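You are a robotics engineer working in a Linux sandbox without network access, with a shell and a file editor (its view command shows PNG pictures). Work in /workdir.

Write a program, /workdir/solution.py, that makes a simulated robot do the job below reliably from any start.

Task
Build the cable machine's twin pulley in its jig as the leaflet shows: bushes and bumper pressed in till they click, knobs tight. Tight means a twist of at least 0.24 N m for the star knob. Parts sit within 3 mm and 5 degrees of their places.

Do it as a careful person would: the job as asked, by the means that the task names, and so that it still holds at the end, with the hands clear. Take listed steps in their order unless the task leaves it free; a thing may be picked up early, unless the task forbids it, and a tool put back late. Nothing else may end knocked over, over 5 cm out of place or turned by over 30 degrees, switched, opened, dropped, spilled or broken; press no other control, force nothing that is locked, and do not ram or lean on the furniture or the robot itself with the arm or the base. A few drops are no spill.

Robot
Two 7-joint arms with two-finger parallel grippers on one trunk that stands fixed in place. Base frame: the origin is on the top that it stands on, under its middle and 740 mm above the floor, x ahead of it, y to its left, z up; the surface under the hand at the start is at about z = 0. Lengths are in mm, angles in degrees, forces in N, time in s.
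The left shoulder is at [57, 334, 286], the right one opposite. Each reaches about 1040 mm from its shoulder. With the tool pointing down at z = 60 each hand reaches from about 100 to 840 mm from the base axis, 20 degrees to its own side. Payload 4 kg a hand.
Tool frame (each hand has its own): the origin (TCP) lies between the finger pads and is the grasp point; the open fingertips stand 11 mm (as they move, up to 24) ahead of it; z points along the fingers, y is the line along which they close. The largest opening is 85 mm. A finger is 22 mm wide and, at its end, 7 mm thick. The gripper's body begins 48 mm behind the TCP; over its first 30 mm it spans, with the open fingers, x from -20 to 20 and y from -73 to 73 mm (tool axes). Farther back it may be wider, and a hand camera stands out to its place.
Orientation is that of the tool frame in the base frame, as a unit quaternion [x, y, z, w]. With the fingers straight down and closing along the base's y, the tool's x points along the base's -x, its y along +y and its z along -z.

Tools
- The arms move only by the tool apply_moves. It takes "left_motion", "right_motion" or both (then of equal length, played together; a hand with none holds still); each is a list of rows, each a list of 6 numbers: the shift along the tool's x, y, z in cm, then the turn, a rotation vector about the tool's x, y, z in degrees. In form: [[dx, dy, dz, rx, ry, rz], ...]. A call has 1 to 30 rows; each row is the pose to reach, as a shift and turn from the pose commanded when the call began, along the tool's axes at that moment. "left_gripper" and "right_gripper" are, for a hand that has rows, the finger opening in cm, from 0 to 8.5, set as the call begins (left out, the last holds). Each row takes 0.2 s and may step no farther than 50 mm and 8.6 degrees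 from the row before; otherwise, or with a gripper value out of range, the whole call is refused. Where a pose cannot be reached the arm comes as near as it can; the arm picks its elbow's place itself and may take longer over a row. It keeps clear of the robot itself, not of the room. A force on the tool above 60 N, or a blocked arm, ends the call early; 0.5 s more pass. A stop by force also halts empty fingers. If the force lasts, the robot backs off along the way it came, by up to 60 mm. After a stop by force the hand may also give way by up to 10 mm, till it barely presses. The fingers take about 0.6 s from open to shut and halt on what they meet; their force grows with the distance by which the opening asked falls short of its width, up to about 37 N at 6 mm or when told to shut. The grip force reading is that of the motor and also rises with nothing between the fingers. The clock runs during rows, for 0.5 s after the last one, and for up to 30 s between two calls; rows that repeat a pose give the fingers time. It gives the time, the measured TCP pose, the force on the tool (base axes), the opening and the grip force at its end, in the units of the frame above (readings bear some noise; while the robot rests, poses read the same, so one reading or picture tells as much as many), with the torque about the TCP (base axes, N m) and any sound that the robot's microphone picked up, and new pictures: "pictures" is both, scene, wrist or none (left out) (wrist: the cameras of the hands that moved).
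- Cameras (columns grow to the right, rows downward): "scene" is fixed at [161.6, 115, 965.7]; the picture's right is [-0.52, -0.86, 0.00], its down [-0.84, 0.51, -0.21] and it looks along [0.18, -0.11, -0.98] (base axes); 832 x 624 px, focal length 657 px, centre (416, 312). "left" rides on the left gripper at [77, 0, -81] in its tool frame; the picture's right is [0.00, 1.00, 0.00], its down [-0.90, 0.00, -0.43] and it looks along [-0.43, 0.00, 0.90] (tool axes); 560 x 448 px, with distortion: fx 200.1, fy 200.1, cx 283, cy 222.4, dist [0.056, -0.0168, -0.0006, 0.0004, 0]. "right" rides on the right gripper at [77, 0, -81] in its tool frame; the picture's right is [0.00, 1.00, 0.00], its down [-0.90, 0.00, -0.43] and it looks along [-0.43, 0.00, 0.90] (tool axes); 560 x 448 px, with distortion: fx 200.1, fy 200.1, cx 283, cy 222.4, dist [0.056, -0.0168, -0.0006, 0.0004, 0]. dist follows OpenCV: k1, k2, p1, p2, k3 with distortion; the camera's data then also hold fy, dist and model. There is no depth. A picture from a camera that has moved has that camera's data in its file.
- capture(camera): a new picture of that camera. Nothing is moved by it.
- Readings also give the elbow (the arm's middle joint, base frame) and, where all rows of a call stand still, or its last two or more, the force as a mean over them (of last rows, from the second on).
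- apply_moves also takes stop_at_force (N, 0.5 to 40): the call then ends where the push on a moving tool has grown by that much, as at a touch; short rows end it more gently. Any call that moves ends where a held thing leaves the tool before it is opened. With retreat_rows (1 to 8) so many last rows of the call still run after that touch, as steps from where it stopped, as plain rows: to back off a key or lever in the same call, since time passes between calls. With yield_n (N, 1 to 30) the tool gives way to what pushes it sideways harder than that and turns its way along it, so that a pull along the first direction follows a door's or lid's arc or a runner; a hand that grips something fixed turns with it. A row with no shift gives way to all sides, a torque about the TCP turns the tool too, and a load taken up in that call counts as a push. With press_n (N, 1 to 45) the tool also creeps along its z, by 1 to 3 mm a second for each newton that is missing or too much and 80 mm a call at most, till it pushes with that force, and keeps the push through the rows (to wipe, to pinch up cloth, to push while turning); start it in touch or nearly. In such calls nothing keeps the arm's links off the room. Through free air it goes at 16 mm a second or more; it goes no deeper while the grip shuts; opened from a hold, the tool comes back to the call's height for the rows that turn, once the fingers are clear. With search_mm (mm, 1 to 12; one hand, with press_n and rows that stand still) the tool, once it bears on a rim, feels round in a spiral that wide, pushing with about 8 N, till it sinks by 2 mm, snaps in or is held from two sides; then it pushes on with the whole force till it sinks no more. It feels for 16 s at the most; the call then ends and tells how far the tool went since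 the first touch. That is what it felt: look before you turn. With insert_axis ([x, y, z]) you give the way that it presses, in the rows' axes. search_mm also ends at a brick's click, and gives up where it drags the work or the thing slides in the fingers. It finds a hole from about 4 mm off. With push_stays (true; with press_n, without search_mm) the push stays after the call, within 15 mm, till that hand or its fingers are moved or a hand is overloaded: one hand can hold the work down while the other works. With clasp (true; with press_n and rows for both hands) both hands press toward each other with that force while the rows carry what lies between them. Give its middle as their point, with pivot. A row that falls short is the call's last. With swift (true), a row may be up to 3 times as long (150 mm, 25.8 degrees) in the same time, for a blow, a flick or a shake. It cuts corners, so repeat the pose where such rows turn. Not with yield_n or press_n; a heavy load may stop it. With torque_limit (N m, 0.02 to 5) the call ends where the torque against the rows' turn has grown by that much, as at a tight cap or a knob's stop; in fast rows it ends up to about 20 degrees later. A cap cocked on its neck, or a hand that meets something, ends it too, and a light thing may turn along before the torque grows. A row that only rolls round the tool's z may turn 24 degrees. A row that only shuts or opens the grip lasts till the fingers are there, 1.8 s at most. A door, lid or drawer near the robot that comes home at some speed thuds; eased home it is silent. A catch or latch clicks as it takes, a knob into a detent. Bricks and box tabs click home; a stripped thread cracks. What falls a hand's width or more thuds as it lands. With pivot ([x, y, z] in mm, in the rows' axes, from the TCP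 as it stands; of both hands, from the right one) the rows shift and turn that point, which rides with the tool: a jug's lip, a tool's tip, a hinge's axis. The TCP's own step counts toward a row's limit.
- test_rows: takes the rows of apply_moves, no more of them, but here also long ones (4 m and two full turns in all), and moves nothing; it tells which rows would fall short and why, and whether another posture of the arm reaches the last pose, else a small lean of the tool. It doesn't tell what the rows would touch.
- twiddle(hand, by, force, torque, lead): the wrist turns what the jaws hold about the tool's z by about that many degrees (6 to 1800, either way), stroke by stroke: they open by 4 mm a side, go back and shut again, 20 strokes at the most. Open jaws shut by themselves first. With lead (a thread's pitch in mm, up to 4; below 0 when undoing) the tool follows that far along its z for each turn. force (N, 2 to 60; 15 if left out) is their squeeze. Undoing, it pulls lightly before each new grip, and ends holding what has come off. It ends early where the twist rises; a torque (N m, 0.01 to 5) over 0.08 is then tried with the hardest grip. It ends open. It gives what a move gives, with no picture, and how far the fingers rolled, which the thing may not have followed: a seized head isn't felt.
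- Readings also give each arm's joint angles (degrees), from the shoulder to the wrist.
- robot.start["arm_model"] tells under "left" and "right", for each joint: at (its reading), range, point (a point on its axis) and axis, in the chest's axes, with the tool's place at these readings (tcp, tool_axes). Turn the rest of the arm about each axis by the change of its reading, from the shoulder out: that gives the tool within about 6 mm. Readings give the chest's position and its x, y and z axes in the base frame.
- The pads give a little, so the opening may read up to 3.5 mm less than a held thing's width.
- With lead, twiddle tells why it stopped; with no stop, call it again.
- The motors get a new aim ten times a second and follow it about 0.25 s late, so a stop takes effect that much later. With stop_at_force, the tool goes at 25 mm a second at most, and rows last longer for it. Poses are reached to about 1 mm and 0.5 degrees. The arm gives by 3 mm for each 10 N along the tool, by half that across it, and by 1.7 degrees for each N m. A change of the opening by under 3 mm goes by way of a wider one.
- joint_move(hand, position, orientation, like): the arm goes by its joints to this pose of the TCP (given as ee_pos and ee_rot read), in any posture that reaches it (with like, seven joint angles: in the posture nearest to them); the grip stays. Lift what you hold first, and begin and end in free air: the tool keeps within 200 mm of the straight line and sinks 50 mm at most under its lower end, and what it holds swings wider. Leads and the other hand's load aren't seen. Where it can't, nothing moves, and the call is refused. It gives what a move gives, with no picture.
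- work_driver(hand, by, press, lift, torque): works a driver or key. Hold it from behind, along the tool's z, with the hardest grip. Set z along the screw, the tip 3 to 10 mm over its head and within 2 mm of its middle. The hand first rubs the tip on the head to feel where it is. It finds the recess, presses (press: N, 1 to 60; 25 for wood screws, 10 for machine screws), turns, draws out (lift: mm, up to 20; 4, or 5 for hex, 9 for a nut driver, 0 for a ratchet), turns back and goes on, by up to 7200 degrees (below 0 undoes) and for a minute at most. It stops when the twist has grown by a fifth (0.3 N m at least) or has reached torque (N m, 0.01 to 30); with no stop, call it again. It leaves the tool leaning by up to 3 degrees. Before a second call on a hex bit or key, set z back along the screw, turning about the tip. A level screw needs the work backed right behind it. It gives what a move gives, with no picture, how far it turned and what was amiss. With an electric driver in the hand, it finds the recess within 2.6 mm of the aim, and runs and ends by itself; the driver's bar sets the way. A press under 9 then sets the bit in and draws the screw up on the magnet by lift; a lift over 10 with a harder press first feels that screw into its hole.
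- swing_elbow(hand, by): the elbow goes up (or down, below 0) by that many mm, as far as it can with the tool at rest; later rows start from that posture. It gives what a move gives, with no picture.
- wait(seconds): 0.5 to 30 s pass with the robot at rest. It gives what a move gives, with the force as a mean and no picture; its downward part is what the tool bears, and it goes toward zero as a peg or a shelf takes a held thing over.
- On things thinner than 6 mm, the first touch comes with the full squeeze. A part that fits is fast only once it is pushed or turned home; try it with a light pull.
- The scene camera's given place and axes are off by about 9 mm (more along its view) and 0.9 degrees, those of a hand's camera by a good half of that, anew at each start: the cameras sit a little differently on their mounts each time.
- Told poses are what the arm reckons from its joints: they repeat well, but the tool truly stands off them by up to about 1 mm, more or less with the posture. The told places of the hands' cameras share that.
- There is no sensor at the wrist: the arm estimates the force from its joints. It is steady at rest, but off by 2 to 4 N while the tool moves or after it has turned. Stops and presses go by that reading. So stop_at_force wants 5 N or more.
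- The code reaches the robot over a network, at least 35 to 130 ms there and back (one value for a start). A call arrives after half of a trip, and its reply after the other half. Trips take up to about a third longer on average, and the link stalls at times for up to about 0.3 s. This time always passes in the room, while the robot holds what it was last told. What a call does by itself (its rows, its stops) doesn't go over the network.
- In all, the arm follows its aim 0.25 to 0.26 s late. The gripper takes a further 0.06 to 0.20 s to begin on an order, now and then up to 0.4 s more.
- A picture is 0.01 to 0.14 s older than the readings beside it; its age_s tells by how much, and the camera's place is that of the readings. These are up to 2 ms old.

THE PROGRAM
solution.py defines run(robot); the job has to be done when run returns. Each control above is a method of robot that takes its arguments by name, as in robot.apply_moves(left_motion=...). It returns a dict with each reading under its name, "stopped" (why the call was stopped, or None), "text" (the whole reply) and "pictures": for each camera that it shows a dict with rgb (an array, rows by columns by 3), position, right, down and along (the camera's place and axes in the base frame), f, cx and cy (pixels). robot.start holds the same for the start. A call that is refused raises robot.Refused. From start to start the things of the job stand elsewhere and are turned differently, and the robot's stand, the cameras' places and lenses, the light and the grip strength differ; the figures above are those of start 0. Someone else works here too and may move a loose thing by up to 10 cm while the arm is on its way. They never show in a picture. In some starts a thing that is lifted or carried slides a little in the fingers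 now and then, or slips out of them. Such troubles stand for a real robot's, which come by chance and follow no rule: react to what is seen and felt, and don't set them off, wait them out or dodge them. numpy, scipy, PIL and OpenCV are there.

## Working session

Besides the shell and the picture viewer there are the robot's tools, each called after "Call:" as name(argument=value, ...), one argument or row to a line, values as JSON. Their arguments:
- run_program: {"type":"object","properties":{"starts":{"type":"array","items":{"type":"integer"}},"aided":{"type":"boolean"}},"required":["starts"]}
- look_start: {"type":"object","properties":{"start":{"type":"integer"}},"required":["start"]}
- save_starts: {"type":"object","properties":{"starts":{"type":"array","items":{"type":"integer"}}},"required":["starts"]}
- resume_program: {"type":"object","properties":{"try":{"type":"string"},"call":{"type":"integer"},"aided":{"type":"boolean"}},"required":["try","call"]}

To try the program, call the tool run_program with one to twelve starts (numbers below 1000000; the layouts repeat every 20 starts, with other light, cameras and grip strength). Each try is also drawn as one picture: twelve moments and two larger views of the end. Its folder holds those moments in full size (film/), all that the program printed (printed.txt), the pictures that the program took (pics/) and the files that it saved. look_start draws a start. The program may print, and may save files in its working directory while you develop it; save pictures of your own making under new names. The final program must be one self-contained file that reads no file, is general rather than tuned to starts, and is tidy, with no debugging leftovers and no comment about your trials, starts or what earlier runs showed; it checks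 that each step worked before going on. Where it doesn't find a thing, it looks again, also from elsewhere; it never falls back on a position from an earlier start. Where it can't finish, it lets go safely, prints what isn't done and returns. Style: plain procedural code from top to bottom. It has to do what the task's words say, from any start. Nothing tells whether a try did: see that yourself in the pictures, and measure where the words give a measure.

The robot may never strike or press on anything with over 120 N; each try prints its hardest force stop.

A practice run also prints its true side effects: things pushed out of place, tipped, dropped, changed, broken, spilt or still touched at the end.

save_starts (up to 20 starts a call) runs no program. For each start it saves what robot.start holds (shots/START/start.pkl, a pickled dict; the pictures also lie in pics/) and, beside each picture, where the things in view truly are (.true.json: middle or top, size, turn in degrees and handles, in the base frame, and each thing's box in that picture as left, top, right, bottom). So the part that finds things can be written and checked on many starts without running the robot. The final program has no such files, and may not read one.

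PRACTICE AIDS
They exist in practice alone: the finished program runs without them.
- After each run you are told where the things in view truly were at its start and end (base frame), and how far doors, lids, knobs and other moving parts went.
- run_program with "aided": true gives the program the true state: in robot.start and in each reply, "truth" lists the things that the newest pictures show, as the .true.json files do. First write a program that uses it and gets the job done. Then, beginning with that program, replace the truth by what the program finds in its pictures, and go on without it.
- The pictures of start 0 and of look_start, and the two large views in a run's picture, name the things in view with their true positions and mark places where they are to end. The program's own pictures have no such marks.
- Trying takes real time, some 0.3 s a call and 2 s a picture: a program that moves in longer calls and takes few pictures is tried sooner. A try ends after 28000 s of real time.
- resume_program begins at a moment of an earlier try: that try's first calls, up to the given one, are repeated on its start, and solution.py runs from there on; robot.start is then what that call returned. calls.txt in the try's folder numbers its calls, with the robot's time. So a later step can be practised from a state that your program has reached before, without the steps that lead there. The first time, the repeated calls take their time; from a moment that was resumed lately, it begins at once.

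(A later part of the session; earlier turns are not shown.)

```bash
cd /workdir; cat src/h_handle.py
```

```text
# ---------------------------------------------------------------- picking up and putting down
# What a hand holds is noted with "foot", the point on which it is to rest, in the tool's frame,
# and with "pitch", the tool's lean at which it rests so.

def hands_for(*points):
    """The hands that may reach these points with the fingers straight down, the better one first."""
    def stretch(hand):
        return max(abs(from_shoulder(hand, point) - 460) for point in points)
    return sorted((hand for hand in SIDE if all(235 < from_shoulder(hand, point) < 720 for point in points)),
                  key=lambda hand: stretch(hand) - 60 * (hand == state["working"]))


def strain(hand, goal):
    """How awkward a pose is for the arm; infinite where it isn't worth trying."""
    wrist, eye = goal[:3] + [[0, 0, -280], CAMERA_MOUNT] @ tool_axes(*goal[3:]).T
    own, other = from_shoulder(hand, wrist), min(from_shoulder(OTHER[hand], point) for point in (wrist, eye))
    if not 235 < own < 720 or other < 130:
        return np.inf
    return (max(abs(own - 470) - 130, 0) + max(200 - other, 0)) / 12 + abs(goal[3] - SIDE[hand] * 90) / 30 + abs(goal[4]) / 8


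def yaws_at(hand, point):
    """The yaws at which the wrist is well within its range there."""
    return azimuth(hand, point) + SIDE[hand] * np.arange(30.0, 295.0, 8.0)


def working_yaw(hand, plate):
    """The yaw at which the fingers close across a plate."""
    return SIDE[hand] * 90 + wrap(plate[2] - 90, 180)


def grasp_yaws(hand, part, pitch):
    """A lying part is grasped across its axis; to be stood up, with the fingers leaning toward its foot."""
    yaws = yaws_at(hand, part["place"])
    if not lying(part):
        return yaws
    one_way = pitch == TURNING_PITCH and not like_ends(part["kind"])
    across = heading_of(part["axis"]) + np.arange(-540, 541, 360 if one_way else 180)
    return across[(across >= yaws.min()) & (across <= yaws.max())]


def next_foot(part, yaw, pitch):
    """The point on which a part will rest when it is put down from this grasp, and the tool's lean then."""
    size, middle = PARTS[part["kind"]], middle_of(part)
    if pitch != TURNING_PITCH:
        return raised(middle, part["floor"]), pitch
    if lying(part):
        return middle - lying_axis(part["kind"], yaw + 180) * size["height"] / 2, pitch + 90 - size.get("tilt", 0)
    return middle + about_z(yaw)[:, 0] * size["width"] / 2, pitch + 90


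def grasp_pose(part, yaw, pitch):
    """Where the tool is when it holds a part, so that the fingers clear the bench then and at the putting down."""
    size, axes, lean = PARTS[part["kind"]], tool_axes(yaw, pitch), abs(np.sin(np.radians(pitch)))
    point = next_foot(part, yaw, pitch)[0]
    if pitch == TURNING_PITCH:
        point = point - about_z(yaw)[:, 0] * (np.clip(size["grip"], 3, 7) if lying(part) else max(size["width"] / 2 - 13, 3))
        aside, height = -11.0, 2 + 22 * lean
    else:
        aside = -6.0 * np.clip(pitch / 20, -1, 1)
        height = max(size["grip"] * upright(part), 2 + (11 - abs(aside)) * lean)
    return np.r_[raised(point, part["floor"] + height) - axes @ [aside, 0, tip_reach(size["width"])], yaw, pitch]


def backed_off(goal, rise):
    """The pose so much higher on the way out of a grasp: straight up, or slanting back where the tool leans far."""
    way = UP - (goal[4] > 35) * tool_axes(*goal[3:])[:, 2]
    return goal + np.r_[way * rise / way[2], 0, 0]


def in_sight(room, tool_pose, point):
    """Whether nothing stands between the camera and this point."""
    eye = tool_pose[:3] + tool_axes(*tool_pose[3:]) @ CAMERA_MOUNT
    return room_at(room, point + np.linspace(0.02, 1, 40)[:, None] * (eye - point) + 2 * UP).min() > 6


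def grasp_poses(hand, part, pitches, makeshift):
    """The proper grasps at these leans; or the makeshift ones, which are askew, off the middle or higher up."""
    if not makeshift:
        return [grasp_pose(part, yaw, pitch) for pitch in pitches for yaw in grasp_yaws(hand, part, pitch)]
    size = PARTS[part["kind"]]
    spare = middle_height(part["kind"], part["axis"]) - 3.5 if lying(part) else size["height"] - 3 - size["grip"]
    return [grasp_pose(part, yaw, pitch) + np.r_[about_z(yaw) @ [aside, 0, rise], 0, 0]
            for pitch in pitches for yaw in yaws_at(hand, part["place"])
            for aside in (0, -6, 6) for rise in (0, 2.5, 5, 10, 15, 22) if rise <= spare]


def grasp_options(hand, part, room, goals):
    """Those of the grasps that have room, with their openings, the best first."""
    size, options = PARTS[part["kind"]], []
    for goal in [goal for goal in goals if strain(hand, goal) < np.inf and clearance(room, [goal], size["width"]) > 0]:
        skew = min(abs(about_z(goal[3])[:, 1] @ part["axis"]), 1)
        span = size["height"] * skew + size["width"] * np.sqrt(1 - skew ** 2)
        flaws = abs(span - size["width"]) / 2 + np.linalg.norm(goal - grasp_pose(part, *goal[3:])) / 2 + strain(hand, goal)
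        for spare in (16, 8):
            gap = clearance(room, [backed_off(goal, z) for z in (0, 30, 70)], span + spare)
            if gap > 2:
                seen = in_sight(room, backed_off(goal, 70), np.r_[part["place"], extent(part)[1]])
                options.append((min(gap, 14) + spare / 3 + 20 * seen - flaws, goal, span + spare))
    return [option[1:] for option in sorted(options, key=lambda option: -option[0])]


def plan_grasp(part, target):
    """A hand, a grasp, an opening and a path to it: one that rights a fallen part, else straight down, else leaning."""
    room, tried = free_room(part), list(state["failed"])
    hands = dict.fromkeys(hands_for(part["place"], target) + hands_for(part["place"]) + list(SIDE))
    choices = [([TURNING_PITCH], False)] * int(part["floor"] < 2 and not upright(part))
    choices += [([0], False), ([15, -15, 28, -25], False), ([0], True), ([42, 55], False), ([65], False), ([20, -20], True)]
    for pitches, makeshift in choices:
        for hand in hands:
            limit = len(tried) + 4
            for goal, opening in grasp_options(hand, part, room, grasp_poses(hand, part, pitches, makeshift)):
                if len(tried) < limit and all(name != hand or np.abs(goal - other).max() > 12 for name, other in tried):
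                    tried.append((hand, goal))
                    use(hand)
                    path = route(hand, backed_off(goal, 150 - goal[2]), room, opening, goal)
                    if path:
                        return hand, goal, opening, path
    return None


def close_on(hand, *widths):
    """Shuts the fingers; true if they then hold something about as wide as one of these."""
    move(hand, pose(hand), opening=0, rest=1)
    return min(widths) - 8 < reading(hand, "opening") < max(widths) + 4


def note_held(hand, kind, foot, pitch, yaw):
    place, axes = tool(hand)
    state["held"] = {"kind": kind, "hand": hand, "foot": axes.T @ (foot - place) * [1, 0, 1], "pitch": pitch, "yaw": yaw,
                     "opening": reading(hand, "opening"), "view": look(hand)}


def still_held():
    held = state["held"]
    if held and reading(held["hand"], "opening") < held["opening"] - 8:
        log('LOST', held["kind"], pose(held["hand"]), state["reply"]["text"][:200])
        state.update(held=None, lost_at=pose(held["hand"])[:2])
    return state["held"] is not None


def let_go(hand, opening, z=150.0):
    move(hand, pose(hand), opening=opening, rest=1)
    move(hand, raised(pose(hand), max(z, pose(hand)[2])))
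    state["held"] = None


def forget(part):
    state["loose"] = [other for other in state["loose"] if other is not part]


def give_up_on(part):
    forget(part)
    state["lost_at"] = part["place"]


def look_for(view, part):
    """Corrects a part's place from a close look; where it has gone from there, looks for it round about."""
    if part["standing"]:
        place, score = pinpoint([view], part["kind"], part["place"])
    else:
        middles = at_height(grid(part["place"], 4, 1.0).reshape(-1, 2), middle_of(part)[2])
        scores = shape_scores([view], part["kind"], part["axis"], middles, 0.6)
        place, score = middles[scores.argmax(), :2], scores.max()
    log('look', part["kind"], part["place"], place, score)
    if score > (0.26 if part["standing"] else 0.18):
        part["place"] = place
        return True
    patch = grid(part["place"], 150, 1.0)
    others = [other["place"] for other in state["loose"] if other is not part]
    spots = [place for _, place in peaks(likeness([view], part["kind"], patch), patch, 0.4)
             if not on_jig(place) and not on_cover(place, -6) and all(np.linalg.norm(place - other) > 10 for other in others)]
    log('moved', spots)
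    if spots and part["standing"]:
        part["place"] = spots[0]
    else:
        give_up_on(part)
    return False


def grasp(hand, part, goal, opening):
    """Goes down over a part, shuts the fingers on it and lifts; true if they then hold it."""
    width, above = PARTS[part["kind"]]["width"], backed_off(goal, 27 if part["standing"] else 40)
    move(hand, above, rest=1)
    settle(hand, above)
    stopped = move(hand, goal, step=5, stop_at_force=8)["stopped"]
    if not stopped and arrived(hand, goal) and close_on(hand, width, width if part["standing"] else opening - 8):
        turn = wrap(SIDE[hand] * 60 + 180 - heading_of(part["axis"])) if lying(part) and goal[4] != TURNING_PITCH else 0
        note_held(hand, part["kind"], *next_foot(part, *goal[3:]), goal[3] + turn)
        state["held"].update(standing=part["standing"], axis=tool(hand)[1].T @ part["axis"])
        log('closed', reading(hand, "opening"), pose(hand), state["held"]["foot"], truth(part["kind"], goal))
        forget(part)
    else:
        log('grasp failed', pose(hand) - goal, reading(hand, "opening"), stopped)
        move(hand, pose(hand), opening=opening, rest=1)
    move(hand, backed_off(pose(hand), 90), step=25)
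    return still_held()


def pick_up(part, target):
    """Grasps and lifts a part; true if it is then in the hand."""
    plan = plan_grasp(part, target)
    if plan is None and "cover" in wanted() and part["floor"] < 2 and on_cover(part["place"], 15):
        shift_cover(-np.sign(plate_coordinates(state["stand"], part["place"])[0]))
        plan = plan_grasp(part, target)
    if plan is None and part["standing"]:
        raise RuntimeError(f"no way to reach the {part['kind']}")
    if plan is None:
        log('NO PLAN')
        state["failed"].append((None, part["place"]))
        give_up_on(part)
        return False
    hand, goal, opening, path = plan
    way_back, planned_at = [*path[::-1], pose(hand)], part["place"]
    log('plan', hand, goal, opening, len(path))
    if not travel(hand, *path, backed_off(goal, 70), opening=opening, rest=2):
        state["failed"].append((hand, goal))
        return False
    if look_for(look(hand), part):
        if grasp(hand, part, goal + np.r_[part["place"] - planned_at, 0, 0, 0], opening):
            return True
        part["misses"] = part.get("misses", 0) + 1
        if part["misses"] > 1:
            state["failed"].append((hand, goal))
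            give_up_on(part)
    elif not part["standing"]:
        state["failed"].append((hand, goal))
    if goal[4]:
        move(hand, *way_back)
    return False


def holding_at(point, z, yaw):
    """The pose at which the held thing has its foot at this point and height."""
    held = state["held"]
    return np.r_[np.r_[point[:2], z] - tool_axes(yaw, held["pitch"]) @ held["foot"], yaw, held["pitch"]]


def set_down(hand, goal):
    """Lowers the held thing until it bears on what is under it."""
    move(hand, goal + [0, 0, 18, 0, 0], step=30, rest=1)
    if still_held():
        settle(hand, goal + [0, 0, 18, 0, 0])
        move(hand, goal - [0, 0, 1, 0, 0], step=3, stop_at_force=5)
    return still_held()


def find_again(held, spot, goal):
    """Notes how a part lies that has been put down; a wheel on its rim looks the same from both sides."""
    if held["standing"]:
        state["loose"].append({"kind": held["kind"], "place": spot, "floor": 0, "axis": UP, "standing": True})
        return
    count, state["lost_at"] = len(state["loose"]), spot
    examine([spot])
    for part in state["loose"][count:]:
        if part["kind"] == "wheel" and lying(part) and part["axis"] @ tool_axes(*goal[3:]) @ held["axis"] < 0:
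            part["axis"] = -part["axis"]


def put_down():
    """Sets the held part on a free spot within easy reach."""
    held, room = state["held"], free_room()
    hand, opening = held["hand"], held["opening"] + 12
    spots = BENCH[::8, ::8].reshape(-1, 2)
    merit = np.minimum(room[0, ::8, ::8].ravel(), 70) - np.linalg.norm(spots - pose(hand)[:2], axis=1) / 12
    easy = (np.abs(np.linalg.norm(spots - SHOULDER[hand][:2], axis=1) - 400) < 110) & (spots[:, 0] > 170)
    easy &= (spots[:, 0] < state["frame"][0] + 40) & (np.abs(spots[:, 1] - state["frame"][1]) < 330)
    for spot in spots[np.argsort(-(merit - 1000 * ~easy))[:60:3]]:
        goals = [holding_at(spot, 0, yaw) for yaw in yaws_at(hand, spot)[::2]]
        goals = [goal for goal in goals if strain(hand, goal) < np.inf and clearance(room, [goal], opening) > 6]
        goals.sort(key=lambda goal: strain(hand, goal) + abs(wrap(goal[3] - held["yaw"])) / (60 if held["pitch"] else 10))
        for goal in goals[:4:2]:
            path = route(hand, goal + [0, 0, 90, 0, 0], room, opening, goal)
            if not path:
                continue
            way_back = [*path[::-1], pose(hand)]
            log('put down', goal, len(path))
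            move(hand, *path, step=30)
            if arrived(hand, path[-1]) and set_down(hand, goal):
                log('  bears', pose(hand) - goal)
                let_go(hand, opening, path[-1][2])
                if goal[4]:
                    move(hand, *way_back)
                find_again(held, spot, goal)
                return
            move(hand, *way_back)
            if not still_held():
                return
    raise RuntimeError(f"no free spot for the {held['kind']}")


def search(kind):
    """Looks for a missing part: on the bench near its loss, on the jig and the cover, farther off, from elsewhere and,
    if it is low enough, under each end of the cover. Failing that, takes the best of the doubtful finds."""
    spots = survey()
    doubtful = examine([spot for spot in spots if from_loss(spot) < 300])
    if state["lost_at"] is not None:
        stations = [on_plate(state[plate], along) for plate in ("frame", "cover") for along in (-85, 0, 85)]
        doubtful += examine(sorted(stations, key=from_loss), 33)
    examine([spot for spot in spots if from_loss(spot) >= 300])
    if kind in missing():
        doubtful += examine([spot for spot in survey(elsewhere=True) if from_loss(spot) < 300])
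    for way in (1, -1):
        if kind in missing() and PARTS[kind]["height"] < PLATE_HEIGHTS["cover"][0]:
            shift_cover(way)
            examine([spot for spot in survey() if on_cover(spot, 60)])
    if kind in missing():
        doubtful = [part for part in doubtful if part["kind"] == kind and part["score"] > 0.17]
        if state["lost_at"] is None or not doubtful:
            raise RuntimeError(f"a {kind} is nowhere to be seen")
        note_found(max(doubtful, key=score_of))


def fetch(kind, target):
    """Ends with such a part upright in the middle of a hand that points straight down and reaches the target."""
    searches = 0
    for _ in range(12):
        if kind in missing():
            searches += 1
            if searches > 5:
                break
            search(kind)
        parts = [part for part in state["loose"] if part["kind"] == kind]
        part = min(parts, key=lambda part: np.linalg.norm(part["place"] - target) + 1000 * part["standing"])
        if pick_up(part, target):
            held = state["held"]
            if held["standing"] and held["pitch"] == 0 and abs(held["foot"][0]) < 3 and held["hand"] in hands_for(target):
                return
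            put_down()
    raise RuntimeError(f"the {kind} can't be picked up")


def look_at_cover(hand):
    """Corrects the cover's place from a close look; gives the height of its underside, or None if it isn't there."""
    view = look(hand)
    fits = [(*fit_plate(view, "cover", state["cover"], (z, z + COVER["height"]), (14, 8, 4, 2.5, 2)), z)
            for z in (PLATE_HEIGHTS["cover"][0], 0.0)]
    cover, share, underside = max(fits, key=lambda fit: fit[1])
    log('cover', state["cover"], fits)
    if share < 0.72:
        return None
    state["cover"] = cover
    return underside


def fetch_cover():
    """Grasps the cover across its middle and lifts it."""
    opening = COVER["width"] + 8
    for _ in range(5):
        hand = (hands_for(state["cover"], state["frame"]) or hands_for(state["frame"]))[0]
        use(hand)
        path = route(hand, np.r_[state["cover"][:2], 130, working_yaw(hand, state["cover"]), 0], free_room("cover"), opening)
        if path is None:
            break
        move(hand, *path, opening=opening, rest=2)
        underside = look_at_cover(hand)
        if underside is None:
            find_cover()
            continue
        cover = state["cover"]
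        goal = np.r_[cover[:2], max(underside + COVER["grip"], 1) + tip_reach(COVER["width"]), working_yaw(hand, cover), 0]
        move(hand, goal + [0, 0, 18, 0, 0], rest=1)
        settle(hand, goal + [0, 0, 18, 0, 0])
        if move(hand, goal, step=5, stop_at_force=8)["stopped"] or not close_on(hand, COVER["width"]):
            let_go(hand, opening)
            continue
        note_held(hand, "cover", np.r_[cover[:2], underside], 0, goal[3])
        move(hand, raised(pose(hand), goal[2] + 80), step=20)
        if still_held():
            return
    raise RuntimeError("the cover can't be picked up")


def lay_cover(along):
    """Lays the held cover on its stand, so far along it from its middle."""
    hand, middle = state["held"]["hand"], on_plate(state["stand"], along)
    goal = holding_at(middle, PLATE_HEIGHTS["cover"][0], working_yaw(hand, state["stand"]))
    move(hand, raised(goal, pose(hand)[2]), step=20)
    if set_down(hand, goal):
        state["cover"] = np.r_[middle, state["stand"][2]]
        let_go(hand, COVER["width"] + 8)


def shift_cover(way):
    """Moves the cover along its stand, to bare what lies under one of its ends."""
    fetch_cover()
    lay_cover(30 * way)
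```

```bash
cd /workdir; cat src/i_fit.py
```

```text
# ---------------------------------------------------------------- fitting the parts

def foot_height():
    place, axes = tool(state["held"]["hand"])
    return (place + axes @ state["held"]["foot"])[2]


def top_face(view, slide):
    """The edges on the held thing's top, supposing that it has slid so far down in the fingers."""
    held = state["held"]
    size = PARTS.get(held["kind"], COVER)
    disc = grid((0, 0), size["width"] / 2 + 2, 0.5)
    points = view["tool_place"] + (at_height(disc, slide - size["height"]) + held["foot"]) @ view["tool_axes"].T
    edges = edge_directions(sample(view, project(view, points))[0], 0.5)
    edges = edges[np.linalg.norm(disc, axis=-1) < (7 if held["kind"] == "cover" else size["width"] / 2 + 0.5)].ravel()
    return edges / np.linalg.norm(edges)


def allow_for_slide():
    """Compares the held thing with the picture taken as it was grasped."""
    held = state["held"]
    view, before, slides = look(held["hand"]), top_face(held["view"], 0), np.arange(-5, 16, 0.5)
    match = np.array([before @ top_face(view, slide) for slide in slides])
    log('  slide', slides[match.argmax()], match.max(), match[np.abs(slides) <= 1].max(), pose(held["hand"]), held["foot"], truth(held["kind"], pose(held["hand"])))
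    if match.max() > max(match[np.abs(slides) <= 1].max() + 0.08, 0.35):
        held.update(foot=held["foot"] + [0, 0, slides[match.argmax()]], view=view)


def thread_on(aim):
    """Lowers the held thing onto its post, feeling for the hole where it meets something; true once it is down."""
    hand, kind = state["held"]["hand"], state["held"]["kind"]
    release = PARTS.get(kind, COVER)["release"]
    far_enough = 42 if kind == "bush" else release + 1.5
    for searching in (False, True, False, True, False):
        if searching:
            reply = call("apply_moves", **{f"{hand}_motion": [[0] * 6] * 2}, press_n=8, search_mm=4)
            aim = np.r_[pose(hand)[:2], aim[2:]]
        else:
            reply = move(hand, raised(aim, pose(hand)[2] + release - 1.5 - foot_height()), step=3.5, stop_at_force=6)
        log('  search' if searching else '  lower', round(foot_height(), 1), (reply["stopped"] or "")[28:70], pose(hand) - aim, reading(hand, "opening"))
        if not still_held():
            return False
        if foot_height() > far_enough:
            allow_for_slide()
        if foot_height() < far_enough or "snap" in reply["text"]:
            return True
    return False


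def press_on(hand, kind, post, force):
    """Presses with the fingertips on a part's top, astride its post; gives how far above its seat it then is."""
    size = PARTS.get(kind, COVER)
    opening = size["bore"] + 2.5
    seated = np.r_[post, size["seat"] + size["height"] + tip_reach(opening), working_yaw(hand, state["frame_for"][hand]), 0]
    above = raised(seated, max(max(POSTS.values()), size["release"] + size["height"] + 8) + 4 + tip_reach(opening))
    move(hand, raised(pose(hand), above[2]))
    move(hand, above, opening=opening, rest=2)
    settle(hand, above)
    reply = move(hand, seated - [0, 0, 3 + force / 3, 0, 0], step=3, stop_at_force=force)
    excess = pose(hand)[2] - seated[2]
    log('  press', round(excess, 1), "snap" in reply["text"], (reply["stopped"] or "")[28:70], reading(hand, "ft_force"))
    move(hand, raised(pose(hand), above[2]))
    return excess


def centre_wheel(hand, post):
    """Grips a wheel on its axle from two directions and stirs it a little, so that the bush finds its bore."""
    size = PARTS["wheel"]
    z, opening = size["seat"] + 10 + tip_reach(size["width"]), size["width"] + 14
    stir = [[radius * np.cos(angle), radius * np.sin(angle), 0, 0, 0, 0]
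            for radius in (0.1, 0.18) for angle in np.arange(14) * np.pi / 6] + [[0] * 6]
    for turn in (-40, 40):
        goal = np.r_[post, z, working_yaw(hand, state["frame_for"][hand]) + turn, 0]
        move(hand, raised(goal, z + 45), opening=opening, rest=2)
        settle(hand, raised(goal, z + 45))
        if not move(hand, goal, step=5, stop_at_force=8)["stopped"] and close_on(hand, size["width"]):
            call("apply_moves", **{f"{hand}_motion": [[float(value) for value in row] for row in stir]})
        let_go(hand, opening, z + 45)


def twists(hand, start, opening):
    """Turns clockwise from a pose in small steps with the fingers at this opening, and reads the twist after each."""
    move(hand, start)
    settle(hand, start)
    call("apply_moves", **{f"{hand}_motion": [[0] * 6] * 2, f"{hand}_gripper": opening / 10})
    found = [call("apply_moves", **{f"{hand}_motion": [[0, 0, 0, 0, 0, 4]]})[f"{hand}_ft_torque"][2] for _ in range(28)]
    call("apply_moves", **{f"{hand}_motion": [[0] * 6] * 2, f"{hand}_gripper": (PARTS["knob"]["width"] + 16) / 10})
    return np.array(found)


def tighten(hand, post):
    """Screws a knob down, then turns on with a light grip that slips before the thread is overloaded,
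    and measures the twist. False if no knob is on the post."""
    size = PARTS["knob"]
    opening, z = size["width"] + 16, size["seat"] + 6 + tip_reach(size["width"])
    start = np.r_[post, z, azimuth(hand, post) + SIDE[hand] * 160 + 110, 0]
    move(hand, pose(hand), opening=opening, rest=1)
    move(hand, np.r_[post, z + size["release"] - size["seat"] - 1, pose(hand)[3], 0], rest=1)
    if not close_on(hand, size["width"]):
        return False
    strength, twist = reading(hand, "finger_force"), 0.0
    for squeeze in (16, 18, 20, 22, 25):
        for _ in range(4 if twist < 0.2 else 0):
            reply = call("twiddle", hand=hand, by=1080, force=15, torque=KNOB_TORQUE, lead=KNOB_PITCH)
            log('  twiddle', round(pose(hand)[2] - z, 1), reply.get("fingers rolled"), reply["stopped"])
            if reply["stopped"]:
                break
        move(hand, pose(hand), opening=opening, rest=1)
        idle = twists(hand, start, opening)
        found = twists(hand, start, size["width"] - 0.8 - 6 * squeeze / strength) - idle
        twist = np.sort(found)[-3:].mean()
        log('  twist', squeeze, strength, twist, (100 * found).round().astype(int))
        log('  knob', look(hand) and truth("knob", post))
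        if twist > (KNOB_TIGHT + KNOB_TORQUE) / 2:
            return True
    raise RuntimeError("the knob doesn't get tight")


def seen_in_place(hand, kind, post):
    """Whether a picture shows the thing's edges where they belong."""
    view, size = look(hand), PARTS.get(kind, COVER)
    if kind == "cover":
        cover, share = fit_plate(view, "cover", state["frame_for"][hand], (size["seat"], size["seat"] + size["height"]), (3, 2))
        log('  seen', cover, share, truth(kind, post))
        return share > 0.75 and np.linalg.norm(cover[:2] - post) < 3
    patch = grid(post, size["width"] / 2 + 16, 0.5)
    edges = part_scores([view], kind, patch, size["seat"])[0]
    log('  seen', edges[np.linalg.norm(patch - post, axis=-1) < 2.5].max(), truth(kind, post))
    return edges[np.linalg.norm(patch - post, axis=-1) < 2.5].max() > 0.3


def press_home(hand, kind, post, force):
    """Presses a part down to its seat; false if there is none on the post."""
    excess = press_on(hand, kind, post, force)
    if kind == "bush" and excess > 2.5:
        centre_wheel(hand, post)
        excess = press_on(hand, kind, post, force)
    if excess > 2.5:
        raise RuntimeError(f"the {kind} is stuck on its post")
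    return excess > -2.5


def put_back():
    """Sets down a thing that won't go on, and has a new look at it."""
    if state["held"]["kind"] == "cover":
        lay_cover(0)
    else:
        state["held"]["standing"] = False
        put_down()


def fit(kind, along):
    """Puts the held thing on its post; false if it has to be fetched anew."""
    size, hand = PARTS.get(kind, COVER), state["held"]["hand"]
    frame = state["frame_for"][hand]
    post, yaw = on_plate(frame, along), working_yaw(hand, frame)
    top = max(POSTS.values()) if kind == "cover" else POSTS[along]
    path = route(hand, holding_at(post, 92, yaw), free_room(), size["width"], holding_at(post, size["release"], yaw))
    if not path or not travel(hand, *path, step=35, rest=1):
        if still_held():
            put_back()
        state["working"] = None
        return False
    down = still_held()
    if down:
        allow_for_slide()
        aim = holding_at(post, top + 8, yaw)
        move(hand, aim, step=10, rest=1)
        settle(hand, aim)
        down = still_held() and thread_on(aim)
    if still_held() and not down:
        move(hand, raised(pose(hand), aim[2] + 20), step=8)
        if still_held():
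            put_back()
            return False
    state["held"] = None
    if kind == "knob":
        down = tighten(hand, post)
    let_go(hand, size["width"] + (16 if kind == "knob" else 9), pose(hand)[2] + size["height"] - size["grip"] + 14)
    if kind in ("bush", "bumper"):
        down = press_home(hand, kind, post, 38)
    move(hand, raised(pose(hand), 150), rest=2)
    if kind == "knob":
        state["working"] = None
    elif kind == "bumper":
        down = down and seen_in_place(hand, kind, post)
    elif kind != "bush" and not (down and seen_in_place(hand, kind, post)):
        down = press_home(hand, kind, post, 8)
        move(hand, raised(pose(hand), 150))
    if not down:
        state["lost_at"] = post
    log('after', down)
    return down


def build():
    stand_ready()
    find_frame()
    views = find_cover()
    calibrate_cameras(views)
    take_stock(views)
    log('stock', missing(), [(p["kind"], p["place"].round().tolist()) for p in state["loose"]])
    for kind, along in STEPS:
        log('====', kind, along, state["reply"]["time_s"])
        for _ in range(4):
            if kind == "cover":
                fetch_cover()
            else:
                fetch(kind, on_plate(state["frame"], along))
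            if fit(kind, along):
                break
        else:
            raise RuntimeError(f"the {kind} won't go on")
        state.update(done=state["done"] + 1, lost_at=None)


def stand_clear():
    """Sets down what is still held and takes both hands away from the work."""
    if still_held():
        hand = state["held"]["hand"]
        move(hand, raised(pose(hand), 20), step=5, stop_at_force=5)
        let_go(hand, reading(hand, "opening") + 10)
    stand_ready()


def run(robot):
    state.update(robot=robot, reply=robot.start, working=None, held=None, lost_at=None,
                 done=0, loose=[], failed=[], frame_for={}, leaflets=0,
                 offset={hand: np.zeros(3) for hand in SIDE}, mount={hand: np.zeros(6) for hand in SIDE})
    for stage in (build, stand_clear):
        try:
            stage()
        except (RuntimeError, robot.Refused) as trouble:
            print(f"Stopped: {trouble}.")
    if wanted():
        print(f"Not fitted: {', '.join(wanted())}.")
```

```bash
cd /workdir; cat src/c_camera.py src/d_plates.py src/e_parts.py
```

```text
# ---------------------------------------------------------------- pictures

def as_view(hand, picture):
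    """A hand camera's picture, scaled so that the bench is a grey of 1, with the gripper masked out."""
    told = Rotation.from_matrix(np.array([picture["right"], picture["down"], picture["along"]], float).T).as_matrix()
    image = picture["rgb"].astype(np.float32)
    view = {"hand": hand, "place": np.array(picture["position"], float), "axes": told,
            "focal": np.array([picture["f"], picture.get("fy", picture["f"])]),
            "middle": np.array([picture["cx"], picture["cy"]]), "distortion": picture.get("dist", [0] * 5),
            "image": image / np.median(image[:250:3, ::3].reshape(-1, 3), axis=0).astype(np.float32),
            "clear": np.ones(image.shape[:2], np.uint8)}
    view["tool_axes"] = tool(hand)[1]
    view["tool_place"] = view["place"] - view["tool_axes"] @ CAMERA_MOUNT
    half, tip = reading(hand, "opening") / 2, tip_reach(reading(hand, "opening"))
    for side in (-1, 1):
        finger = [[x, side * (half + y), tip + z] for x in (-11, 11) for y in (0, 8) for z in (0, -60)]
        link = [[x, side * y, z] for x in (-14, 14) for y, z in ((half + 2, tip - 38), (half + 30, tip - 34), (80, -62), (5, -62))]
        for shape in (finger, link):
            hide(view, view["tool_place"] + np.array(shape) @ view["tool_axes"].T, 9)
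    view["clear"][395:] = 0
    return view


def look(hand):
    return as_view(hand, call("capture", camera=hand)["pictures"][hand])


def camera(view, mount=None):
    """The camera's place and axes, with the error of its mount taken out."""
    mount = state["mount"][view["hand"]] if mount is None else mount
    return view["place"] + view["axes"] @ mount[:3], view["axes"] @ Rotation.from_rotvec(np.radians(mount[3:])).as_matrix()


def project(view, points, mount=None):
    place, axes = camera(view, mount)
    seen = (np.asarray(points, float) - place) @ axes
    x, y = (np.clip(seen[..., i] / np.maximum(seen[..., 2], 1e-3), -1.7, 1.7) for i in (0, 1))
    k1, k2, p1, p2, k3 = view["distortion"]
    r2 = np.minimum(x * x + y * y, 3.5)
    gain = 1 + r2 * (k1 + r2 * (k2 + r2 * k3))
    bent = [x * gain + 2 * p1 * x * y + p2 * (r2 + 2 * x * x), y * gain + p1 * (r2 + 2 * y * y) + 2 * p2 * x * y]
    return np.stack(bent, -1) * view["focal"] + view["middle"]


def hide(view, points, margin):
    """Masks out what a convex thing with these corners covers."""
    hull = cv2.convexHull(project(view, points).astype(np.int32))
    cv2.fillConvexPoly(view["clear"], hull, 0)
    cv2.polylines(view["clear"], [hull], True, 0, 2 * margin)


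def sample(view, pixels):
    """The colours at a two-dimensional array of pixels, and whether each is in clear sight."""
    pixels = pixels.astype(np.float32)
    colours = cv2.remap(view["image"], pixels, None, cv2.INTER_CUBIC, borderMode=cv2.BORDER_REPLICATE)
    return colours, cv2.remap(view["clear"], pixels, None, cv2.INTER_NEAREST) > 0


def grid(middle, half, step):
    """Points of a level patch; the first index runs along x, the second along y."""
    half = np.broadcast_to(half, 2)
    xs, ys = (middle[i] + step * np.arange(-int(half[i] / step), int(half[i] / step) + 1) for i in (0, 1))
    return np.stack(np.meshgrid(xs, ys, indexing="ij"), -1)


def at_height(points, z):
    points = np.asarray(points, float)[..., :2]
    return np.concatenate([points, np.broadcast_to(z, points.shape[:-1])[..., None]], -1)


def from_above(view, patch, z):
    """The picture as seen from straight above on a level patch at this height."""
    return sample(view, project(view, at_height(patch, z)))


def tint(colours, name):
    """How surely, from 0 to 1, the colours are of the named kind."""
    red, green, blue = (np.maximum(colours[..., i], 0) for i in range(3))
    top = np.maximum(np.maximum(red, green), blue) + 0.12
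    if name == "dark":
        return np.clip((0.85 - top) / 0.3, 0, 1)
    if name in ("grey", "dim"):
        plain = np.clip((0.3 - (top - 0.12 - np.minimum(np.minimum(red, green), blue)) / top) / 0.15, 0, 1)
        return plain * np.clip((top - 0.35) / 0.2 if name == "grey" else (1.05 - top) / 0.3, 0, 1)
    margin = {"red": np.minimum(red - green - 0.15 * top, 0.3 * top + 2 * (blue - green)),
              "blue": blue - np.maximum(red, green) - 0.05 * top,
              "brass": np.minimum(1.5 * (green - blue), 1.5 * (red - green)),
              "lime": np.minimum(green - blue - 0.2 * top, 0.45 * top + 2 * (green - red))}[name]
    return np.clip(margin / top / 0.25, 0, 1)


# ---------------------------------------------------------------- the frame and the cover
# A plate's place is [x, y, heading]; its long side runs along the heading.

def on_plate(plate, along, across=0.0):
    cos, sin = np.cos(np.radians(plate[2])), np.sin(np.radians(plate[2]))
    return np.stack([plate[0] + along * cos - across * sin, plate[1] + along * sin + across * cos], -1)


def plate_coordinates(plate, points):
    return (np.asarray(points, float)[..., :2] - plate[:2]) @ about_z(plate[2])[:2, :2]


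def spot_plate(views, name, z):
    """Roughly where a dark (frame) or lime (cover) oblong lies, or None."""
    patch = grid((400, 0), (400, 560), 4.0)
    total, count = 0.0, 0.0
    for view in views:
        colours, clear = from_above(view, patch, z)
        alike = np.clip((0.85 - colours.max(-1)) / 0.25, -1, 1) if name == "frame" else 2 * tint(colours, "lime") - 1
        total, count = total + alike * clear, count + clear
    evidence = (total / np.maximum(count, 1)).astype(np.float32)
    best, found = 0.55, None
    for heading in range(0, 180, 3):
        along, across = np.abs(np.moveaxis(plate_coordinates(np.array([0, 0, heading]), grid((0, 0), 130, 4.0)), -1, 0))
        inside = (along < PLATE[0] / 2) & (across < PLATE[1] / 2)
        border = (along < PLATE[0] / 2 + 18) & (across < PLATE[1] / 2 + 18) & ~inside
        score = cv2.filter2D(evidence, -1, (inside / inside.sum() - border / border.sum()).astype(np.float32) / 2)
        if score.max() > best:
            best, found = score.max(), np.r_[patch[np.unravel_index(score.argmax(), score.shape)], heading]
    return found


def plate_outline(name):
    """Points on a plate's outline and holes, with the way out of the plate, as along and across."""
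    length, width = PLATE
    along, across = np.linspace(-0.47, 0.47, 40) * length, np.linspace(-0.4, 0.4, 12) * width
    outline = [[s, side * width / 2, 0, side] for side in (-1, 1) for s in along]
    outline += [[side * length / 2, t, side, 0] for side in (-1, 1) for t in across]
    if name == "cover":
        ways = [(np.cos(angle), np.sin(angle)) for angle in np.arange(10) * np.pi / 5]
        outline += [[s + radius * c, radius * d, -c, -d] for s, radius in COVER_HOLES.items() for c, d in ways]
    return np.array(outline, float)


def find_edges(view, name, plate, heights, reach):
    """Where the picture shows the plate's edges, within reach (mm) of where they are expected."""
    outline = plate_outline(name)
    points = on_plate(plate, outline[:, 0], outline[:, 1])
    ways = on_plate(np.r_[0, 0, plate[2]], outline[:, 2], outline[:, 3])
    facing = ((camera(view)[0][:2] - points) * ways).sum(1) > 0
    hole = np.abs(outline[:, 0]) / PLATE[0] + np.abs(outline[:, 1]) / PLATE[1] < 0.49
    behind_lugs = (np.abs(outline[:, 0]) > 58) & (name == "frame")
    z = np.where(facing, *heights)
    shifts = np.linspace(-1, 1, 61) * (reach + 3)
    line = project(view, at_height(points[:, None] + shifts[:, None] * ways[:, None], z[:, None]))
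    colours, clear = sample(view, line)
    level = np.minimum(colours.mean(-1), 1.3) if name == "frame" else 2.0 * (colours[..., 2] - colours[..., :2].mean(-1))
    slope = ndimage.gaussian_filter1d(level, 0.7 / (shifts[1] - shifts[0]), axis=1, order=1, mode="nearest")
    allowed = np.abs(shifts) <= np.where(hole, min(reach, 2.5), reach)[:, None]
    rows, peak = np.arange(len(line)), np.where(allowed, slope, -1).argmax(1)
    weight = np.maximum(slope - 0.6 * slope[rows, peak, None], 0) * (np.abs(shifts - shifts[peak, None]) < 2.5)
    pixels = (line * weight[..., None]).sum(1) / (weight.sum(1)[:, None] + 1e-9)
    tangent = project(view, at_height(points + ways[:, ::-1] * [0.2, -0.2], z)) - line[:, 30]
    normals = tangent[:, ::-1] * [1, -1] / (np.linalg.norm(tangent, axis=1)[:, None] + 1e-9)
    normals *= np.sign((normals * (line[:, 31] - line[:, 30])).sum(1))[:, None]
    good = clear.all(1) & (slope[rows, peak] / (shifts[1] - shifts[0]) > 0.08) & ~(facing & (hole | behind_lugs))
    good &= ~hole | (reach < 4)
    return outline[good], z[good], pixels[good], normals[good]


def edge_misfit(view, edges, plate, mount, bleed):
    """How many pixels each edge is off, where the plate's colour spreads by bleed pixels in the picture."""
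    outline, z, pixels, normals = edges
    expected = project(view, at_height(on_plate(plate, outline[:, 0], outline[:, 1]), z), mount)
    return ((expected - pixels) * normals).sum(1) + bleed


def calibrate(hand, views):
    """Fits the camera's mount and the places of both plates to pictures taken from several sides."""
    names = ("frame", "cover")
    guess = np.r_[state["mount"][hand], state["frame"], state["cover"], 0, 0]
    for reach in (14, 8, 4, 2.5, 2):
        state["mount"][hand] = guess[:6]
        edges = [(view, i, find_edges(view, name, guess[6 + 3 * i:9 + 3 * i], PLATE_HEIGHTS[name], reach))
                 for view in views for i, name in enumerate(names)]

        def misfit(x):
            return np.concatenate([edge_misfit(view, found, x[6 + 3 * i:9 + 3 * i], x[:6], x[12 + i])
                                   for view, i, found in edges] + [x[:6] / [10, 10, 10, 1, 1, 1], x[12:]])

        fit = least_squares(misfit, guess, loss="cauchy", f_scale=max(reach / 6, 0.4))
        guess = fit.x
    state["mount"][hand] = guess[:6]
    state["frame"], state["cover"] = guess[6:9], guess[9:12]
    return len(fit.fun) > 400 and np.median(np.abs(fit.fun)) < 0.6


def fit_plate(view, name, guess, heights, reaches):
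    """The exact place of a plate that lies near the guess, and the share of its outline that shows there."""
    guess = np.r_[guess, 0]
    for reach in reaches:
        edges = find_edges(view, name, guess[:3], heights, reach)
        fit = least_squares(lambda x: np.r_[edge_misfit(view, edges, x[:3], None, x[3]), x[3]], guess,
                            loss="cauchy", f_scale=max(reach / 6, 0.4))
        guess = fit.x
    return guess[:3], (np.abs(fit.fun) < 1).sum() / len(plate_outline(name))


# ---------------------------------------------------------------- finding the loose parts

def edge_directions(colours, step):
    """Each point's edge as a vector at twice the edge's angle, so that both ways of a step count alike."""
    image = np.sqrt(np.clip(colours, 0.02, 1.6))
    dx, dy = (ndimage.gaussian_filter(image, (0.6 / step, 0.6 / step, 0), order=order) / step
              for order in ((1, 0, 0), (0, 1, 0)))
    xx, yy, xy = (dx * dx).sum(-1), (dy * dy).sum(-1), (dx * dy).sum(-1)
    size = np.sqrt(xx + yy) + 1e-6
    return np.stack([xx - yy, 2 * xy], -1) / (size * (size + 0.05))[..., None]


def round_mean(field, step, inner, outer):
    """The mean of a field over a ring round each point; of edge directions, how well they follow the ring."""
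    x, y = np.moveaxis(grid((0, 0), outer + step, step), -1, 0)
    radius, angle = np.hypot(x, y), np.arctan2(y, x)
    ring = np.clip((outer - radius) / step + 0.5, 0, 1) * np.clip((radius - inner) / step + 0.5 + (inner <= 0), 0, 1)
    ring /= ring.sum()
    if field.ndim == 2:
        return cv2.filter2D(field, -1, ring, borderType=cv2.BORDER_CONSTANT)
    return sum(cv2.filter2D(field[..., i], -1, ring * wave(2 * angle), borderType=cv2.BORDER_CONSTANT)
               for i, wave in enumerate((np.cos, np.sin)))


def level_evidence(views, patch, z, tints):
    """Edges and colours on a level patch, averaged over the views that see each point, the nearer ones more."""
    step = patch[1, 0, 0] - patch[0, 0, 0]
    sums, total = {name: 0.0 for name in ("edges", *tints)}, 1e-9
    for view in views:
        colours, clear = from_above(view, patch, z)
        offsets = at_height(patch, z) - camera(view)[0]
        weight = (clear * (offsets[..., 2] * 300) ** 2 / (offsets ** 2).sum(-1) ** 2).astype(np.float32)
        total = total + weight
        sums["edges"] = sums["edges"] + edge_directions(colours, step) * weight[..., None]
        for name in tints:
            sums[name] = sums[name] + tint(colours, name) * weight
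    return {name: np.asarray(field / (total[..., None] if name == "edges" else total), np.float32) for name, field in sums.items()}


def part_scores(views, kind, patch, lift=0.0):
    """How well the edges and how well the colours speak for such a part standing at each point."""
    part, step = PARTS[kind], patch[1, 0, 0] - patch[0, 0, 0]
    tints = {name for _, _, name in part["zones"]}
    levels = {z: level_evidence(views, patch, z + lift, tints if z == part["height"] else ()) for z in {z for z, _ in part["rings"]}}
    edges = np.mean([round_mean(levels[z]["edges"], step, radius - step / 2, radius + step / 2) for z, radius in part["rings"]], 0)
    zones = [round_mean(levels[part["height"]][name], step, inner, outer) for inner, outer, name in part["zones"]]
    return edges, zones


def likeness(views, kind, patch, lift=0.0):
    edges, zones = part_scores(views, kind, patch, lift)
    return np.clip(edges, 0, 1) * np.prod([np.clip(zone / 0.7, 0, 1) for zone in zones], 0)


def peaks(score, patch, least):
    tops = np.argwhere((score == ndimage.maximum_filter(score, 9)) & (score > least))
    return sorted(((float(score[i, j]), patch[i, j]) for i, j in tops), key=lambda peak: -peak[0])


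def pinpoint(views, kind, near, lift=0.0, reach=5.0):
    """The exact place of a part that stands near this point, and how much it looks like that part."""
    size = max(outer for _, outer, _ in PARTS[kind]["zones"])
    patch = grid(near, reach + size + 4, 0.4)
    score = likeness(views, kind, patch, lift) * (np.linalg.norm(patch - near[:2], axis=-1) <= reach)
    weight = np.maximum(score - 0.85 * score.max(), 0) + 1e-12
    weight *= np.linalg.norm(patch - patch.reshape(-1, 2)[score.argmax()], axis=-1) < 2
    return (patch * weight[..., None]).sum((0, 1)) / weight.sum(), float(score.max())


def on_jig(points, margin=0.0):
    return (np.abs(plate_coordinates(state["frame"], points)) < np.array(JIG) / 2 + margin).all(-1)


def on_cover(points, margin=0.0):
    return (np.abs(plate_coordinates(state["cover"], points)) < np.array(PLATE) / 2 + margin).all(-1)


def find_parts(views):
    """All that looks like a standing part, the likeliest first; each spot goes to the kind that suits it best."""
    patch = grid((280, state["frame"][1]), (350, 460), 1.5)
    spots = [(score, kind, place) for kind in PARTS
             for score, place in peaks(likeness(views, kind, patch), patch, 0.2)
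             if not on_jig(place) and not on_cover(place, -6)]
    found = []
    for score, kind, place in sorted(spots, key=lambda spot: -spot[0] * (0.85 if "spacer" in spot[1] else 1)):
        if all(np.linalg.norm(place - part["place"]) > PARTS[part["kind"]]["width"] / 2 + 5 for part in found):
            found.append({"kind": kind, "place": place, "floor": 0, "axis": UP, "standing": True, "score": score})
    return found


# ---------------------------------------------------------------- how a part lies
# A part's axis points from its foot to its top and its floor is the height of its lowest point.
# It is "standing" if it is known to be upright and flat on the bench.

def upright(part):
    return part["axis"][2] > 0.9


def lying(part):
    return abs(part["axis"][2]) < 0.9


def heading_of(axis):
    return np.degrees(np.arctan2(axis[1], axis[0]))


def section(kind):
    """The part's section, as (along its axis, radius) from its middle."""
    return np.array(PARTS[kind]["section"], float) - [PARTS[kind]["height"] / 2, 0]


def like_ends(kind):
    return np.array_equal(section(kind), section(kind)[::-1] * [-1, 1])


def middle_height(kind, axis):
    """How high a part's middle is above its lowest point."""
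    along, radius = section(kind).T
    return (radius * np.hypot(*axis[:2]) - along * axis[2]).max()


def middle_of(part):
    return np.r_[part["place"], part["floor"] + middle_height(part["kind"], part["axis"])]


def lying_axis(kind, heading):
    tilt, heading = np.radians([PARTS[kind].get("tilt", 0), heading])
    return np.r_[np.cos(tilt) * np.cos(heading), np.cos(tilt) * np.sin(heading), np.sin(tilt)]
```

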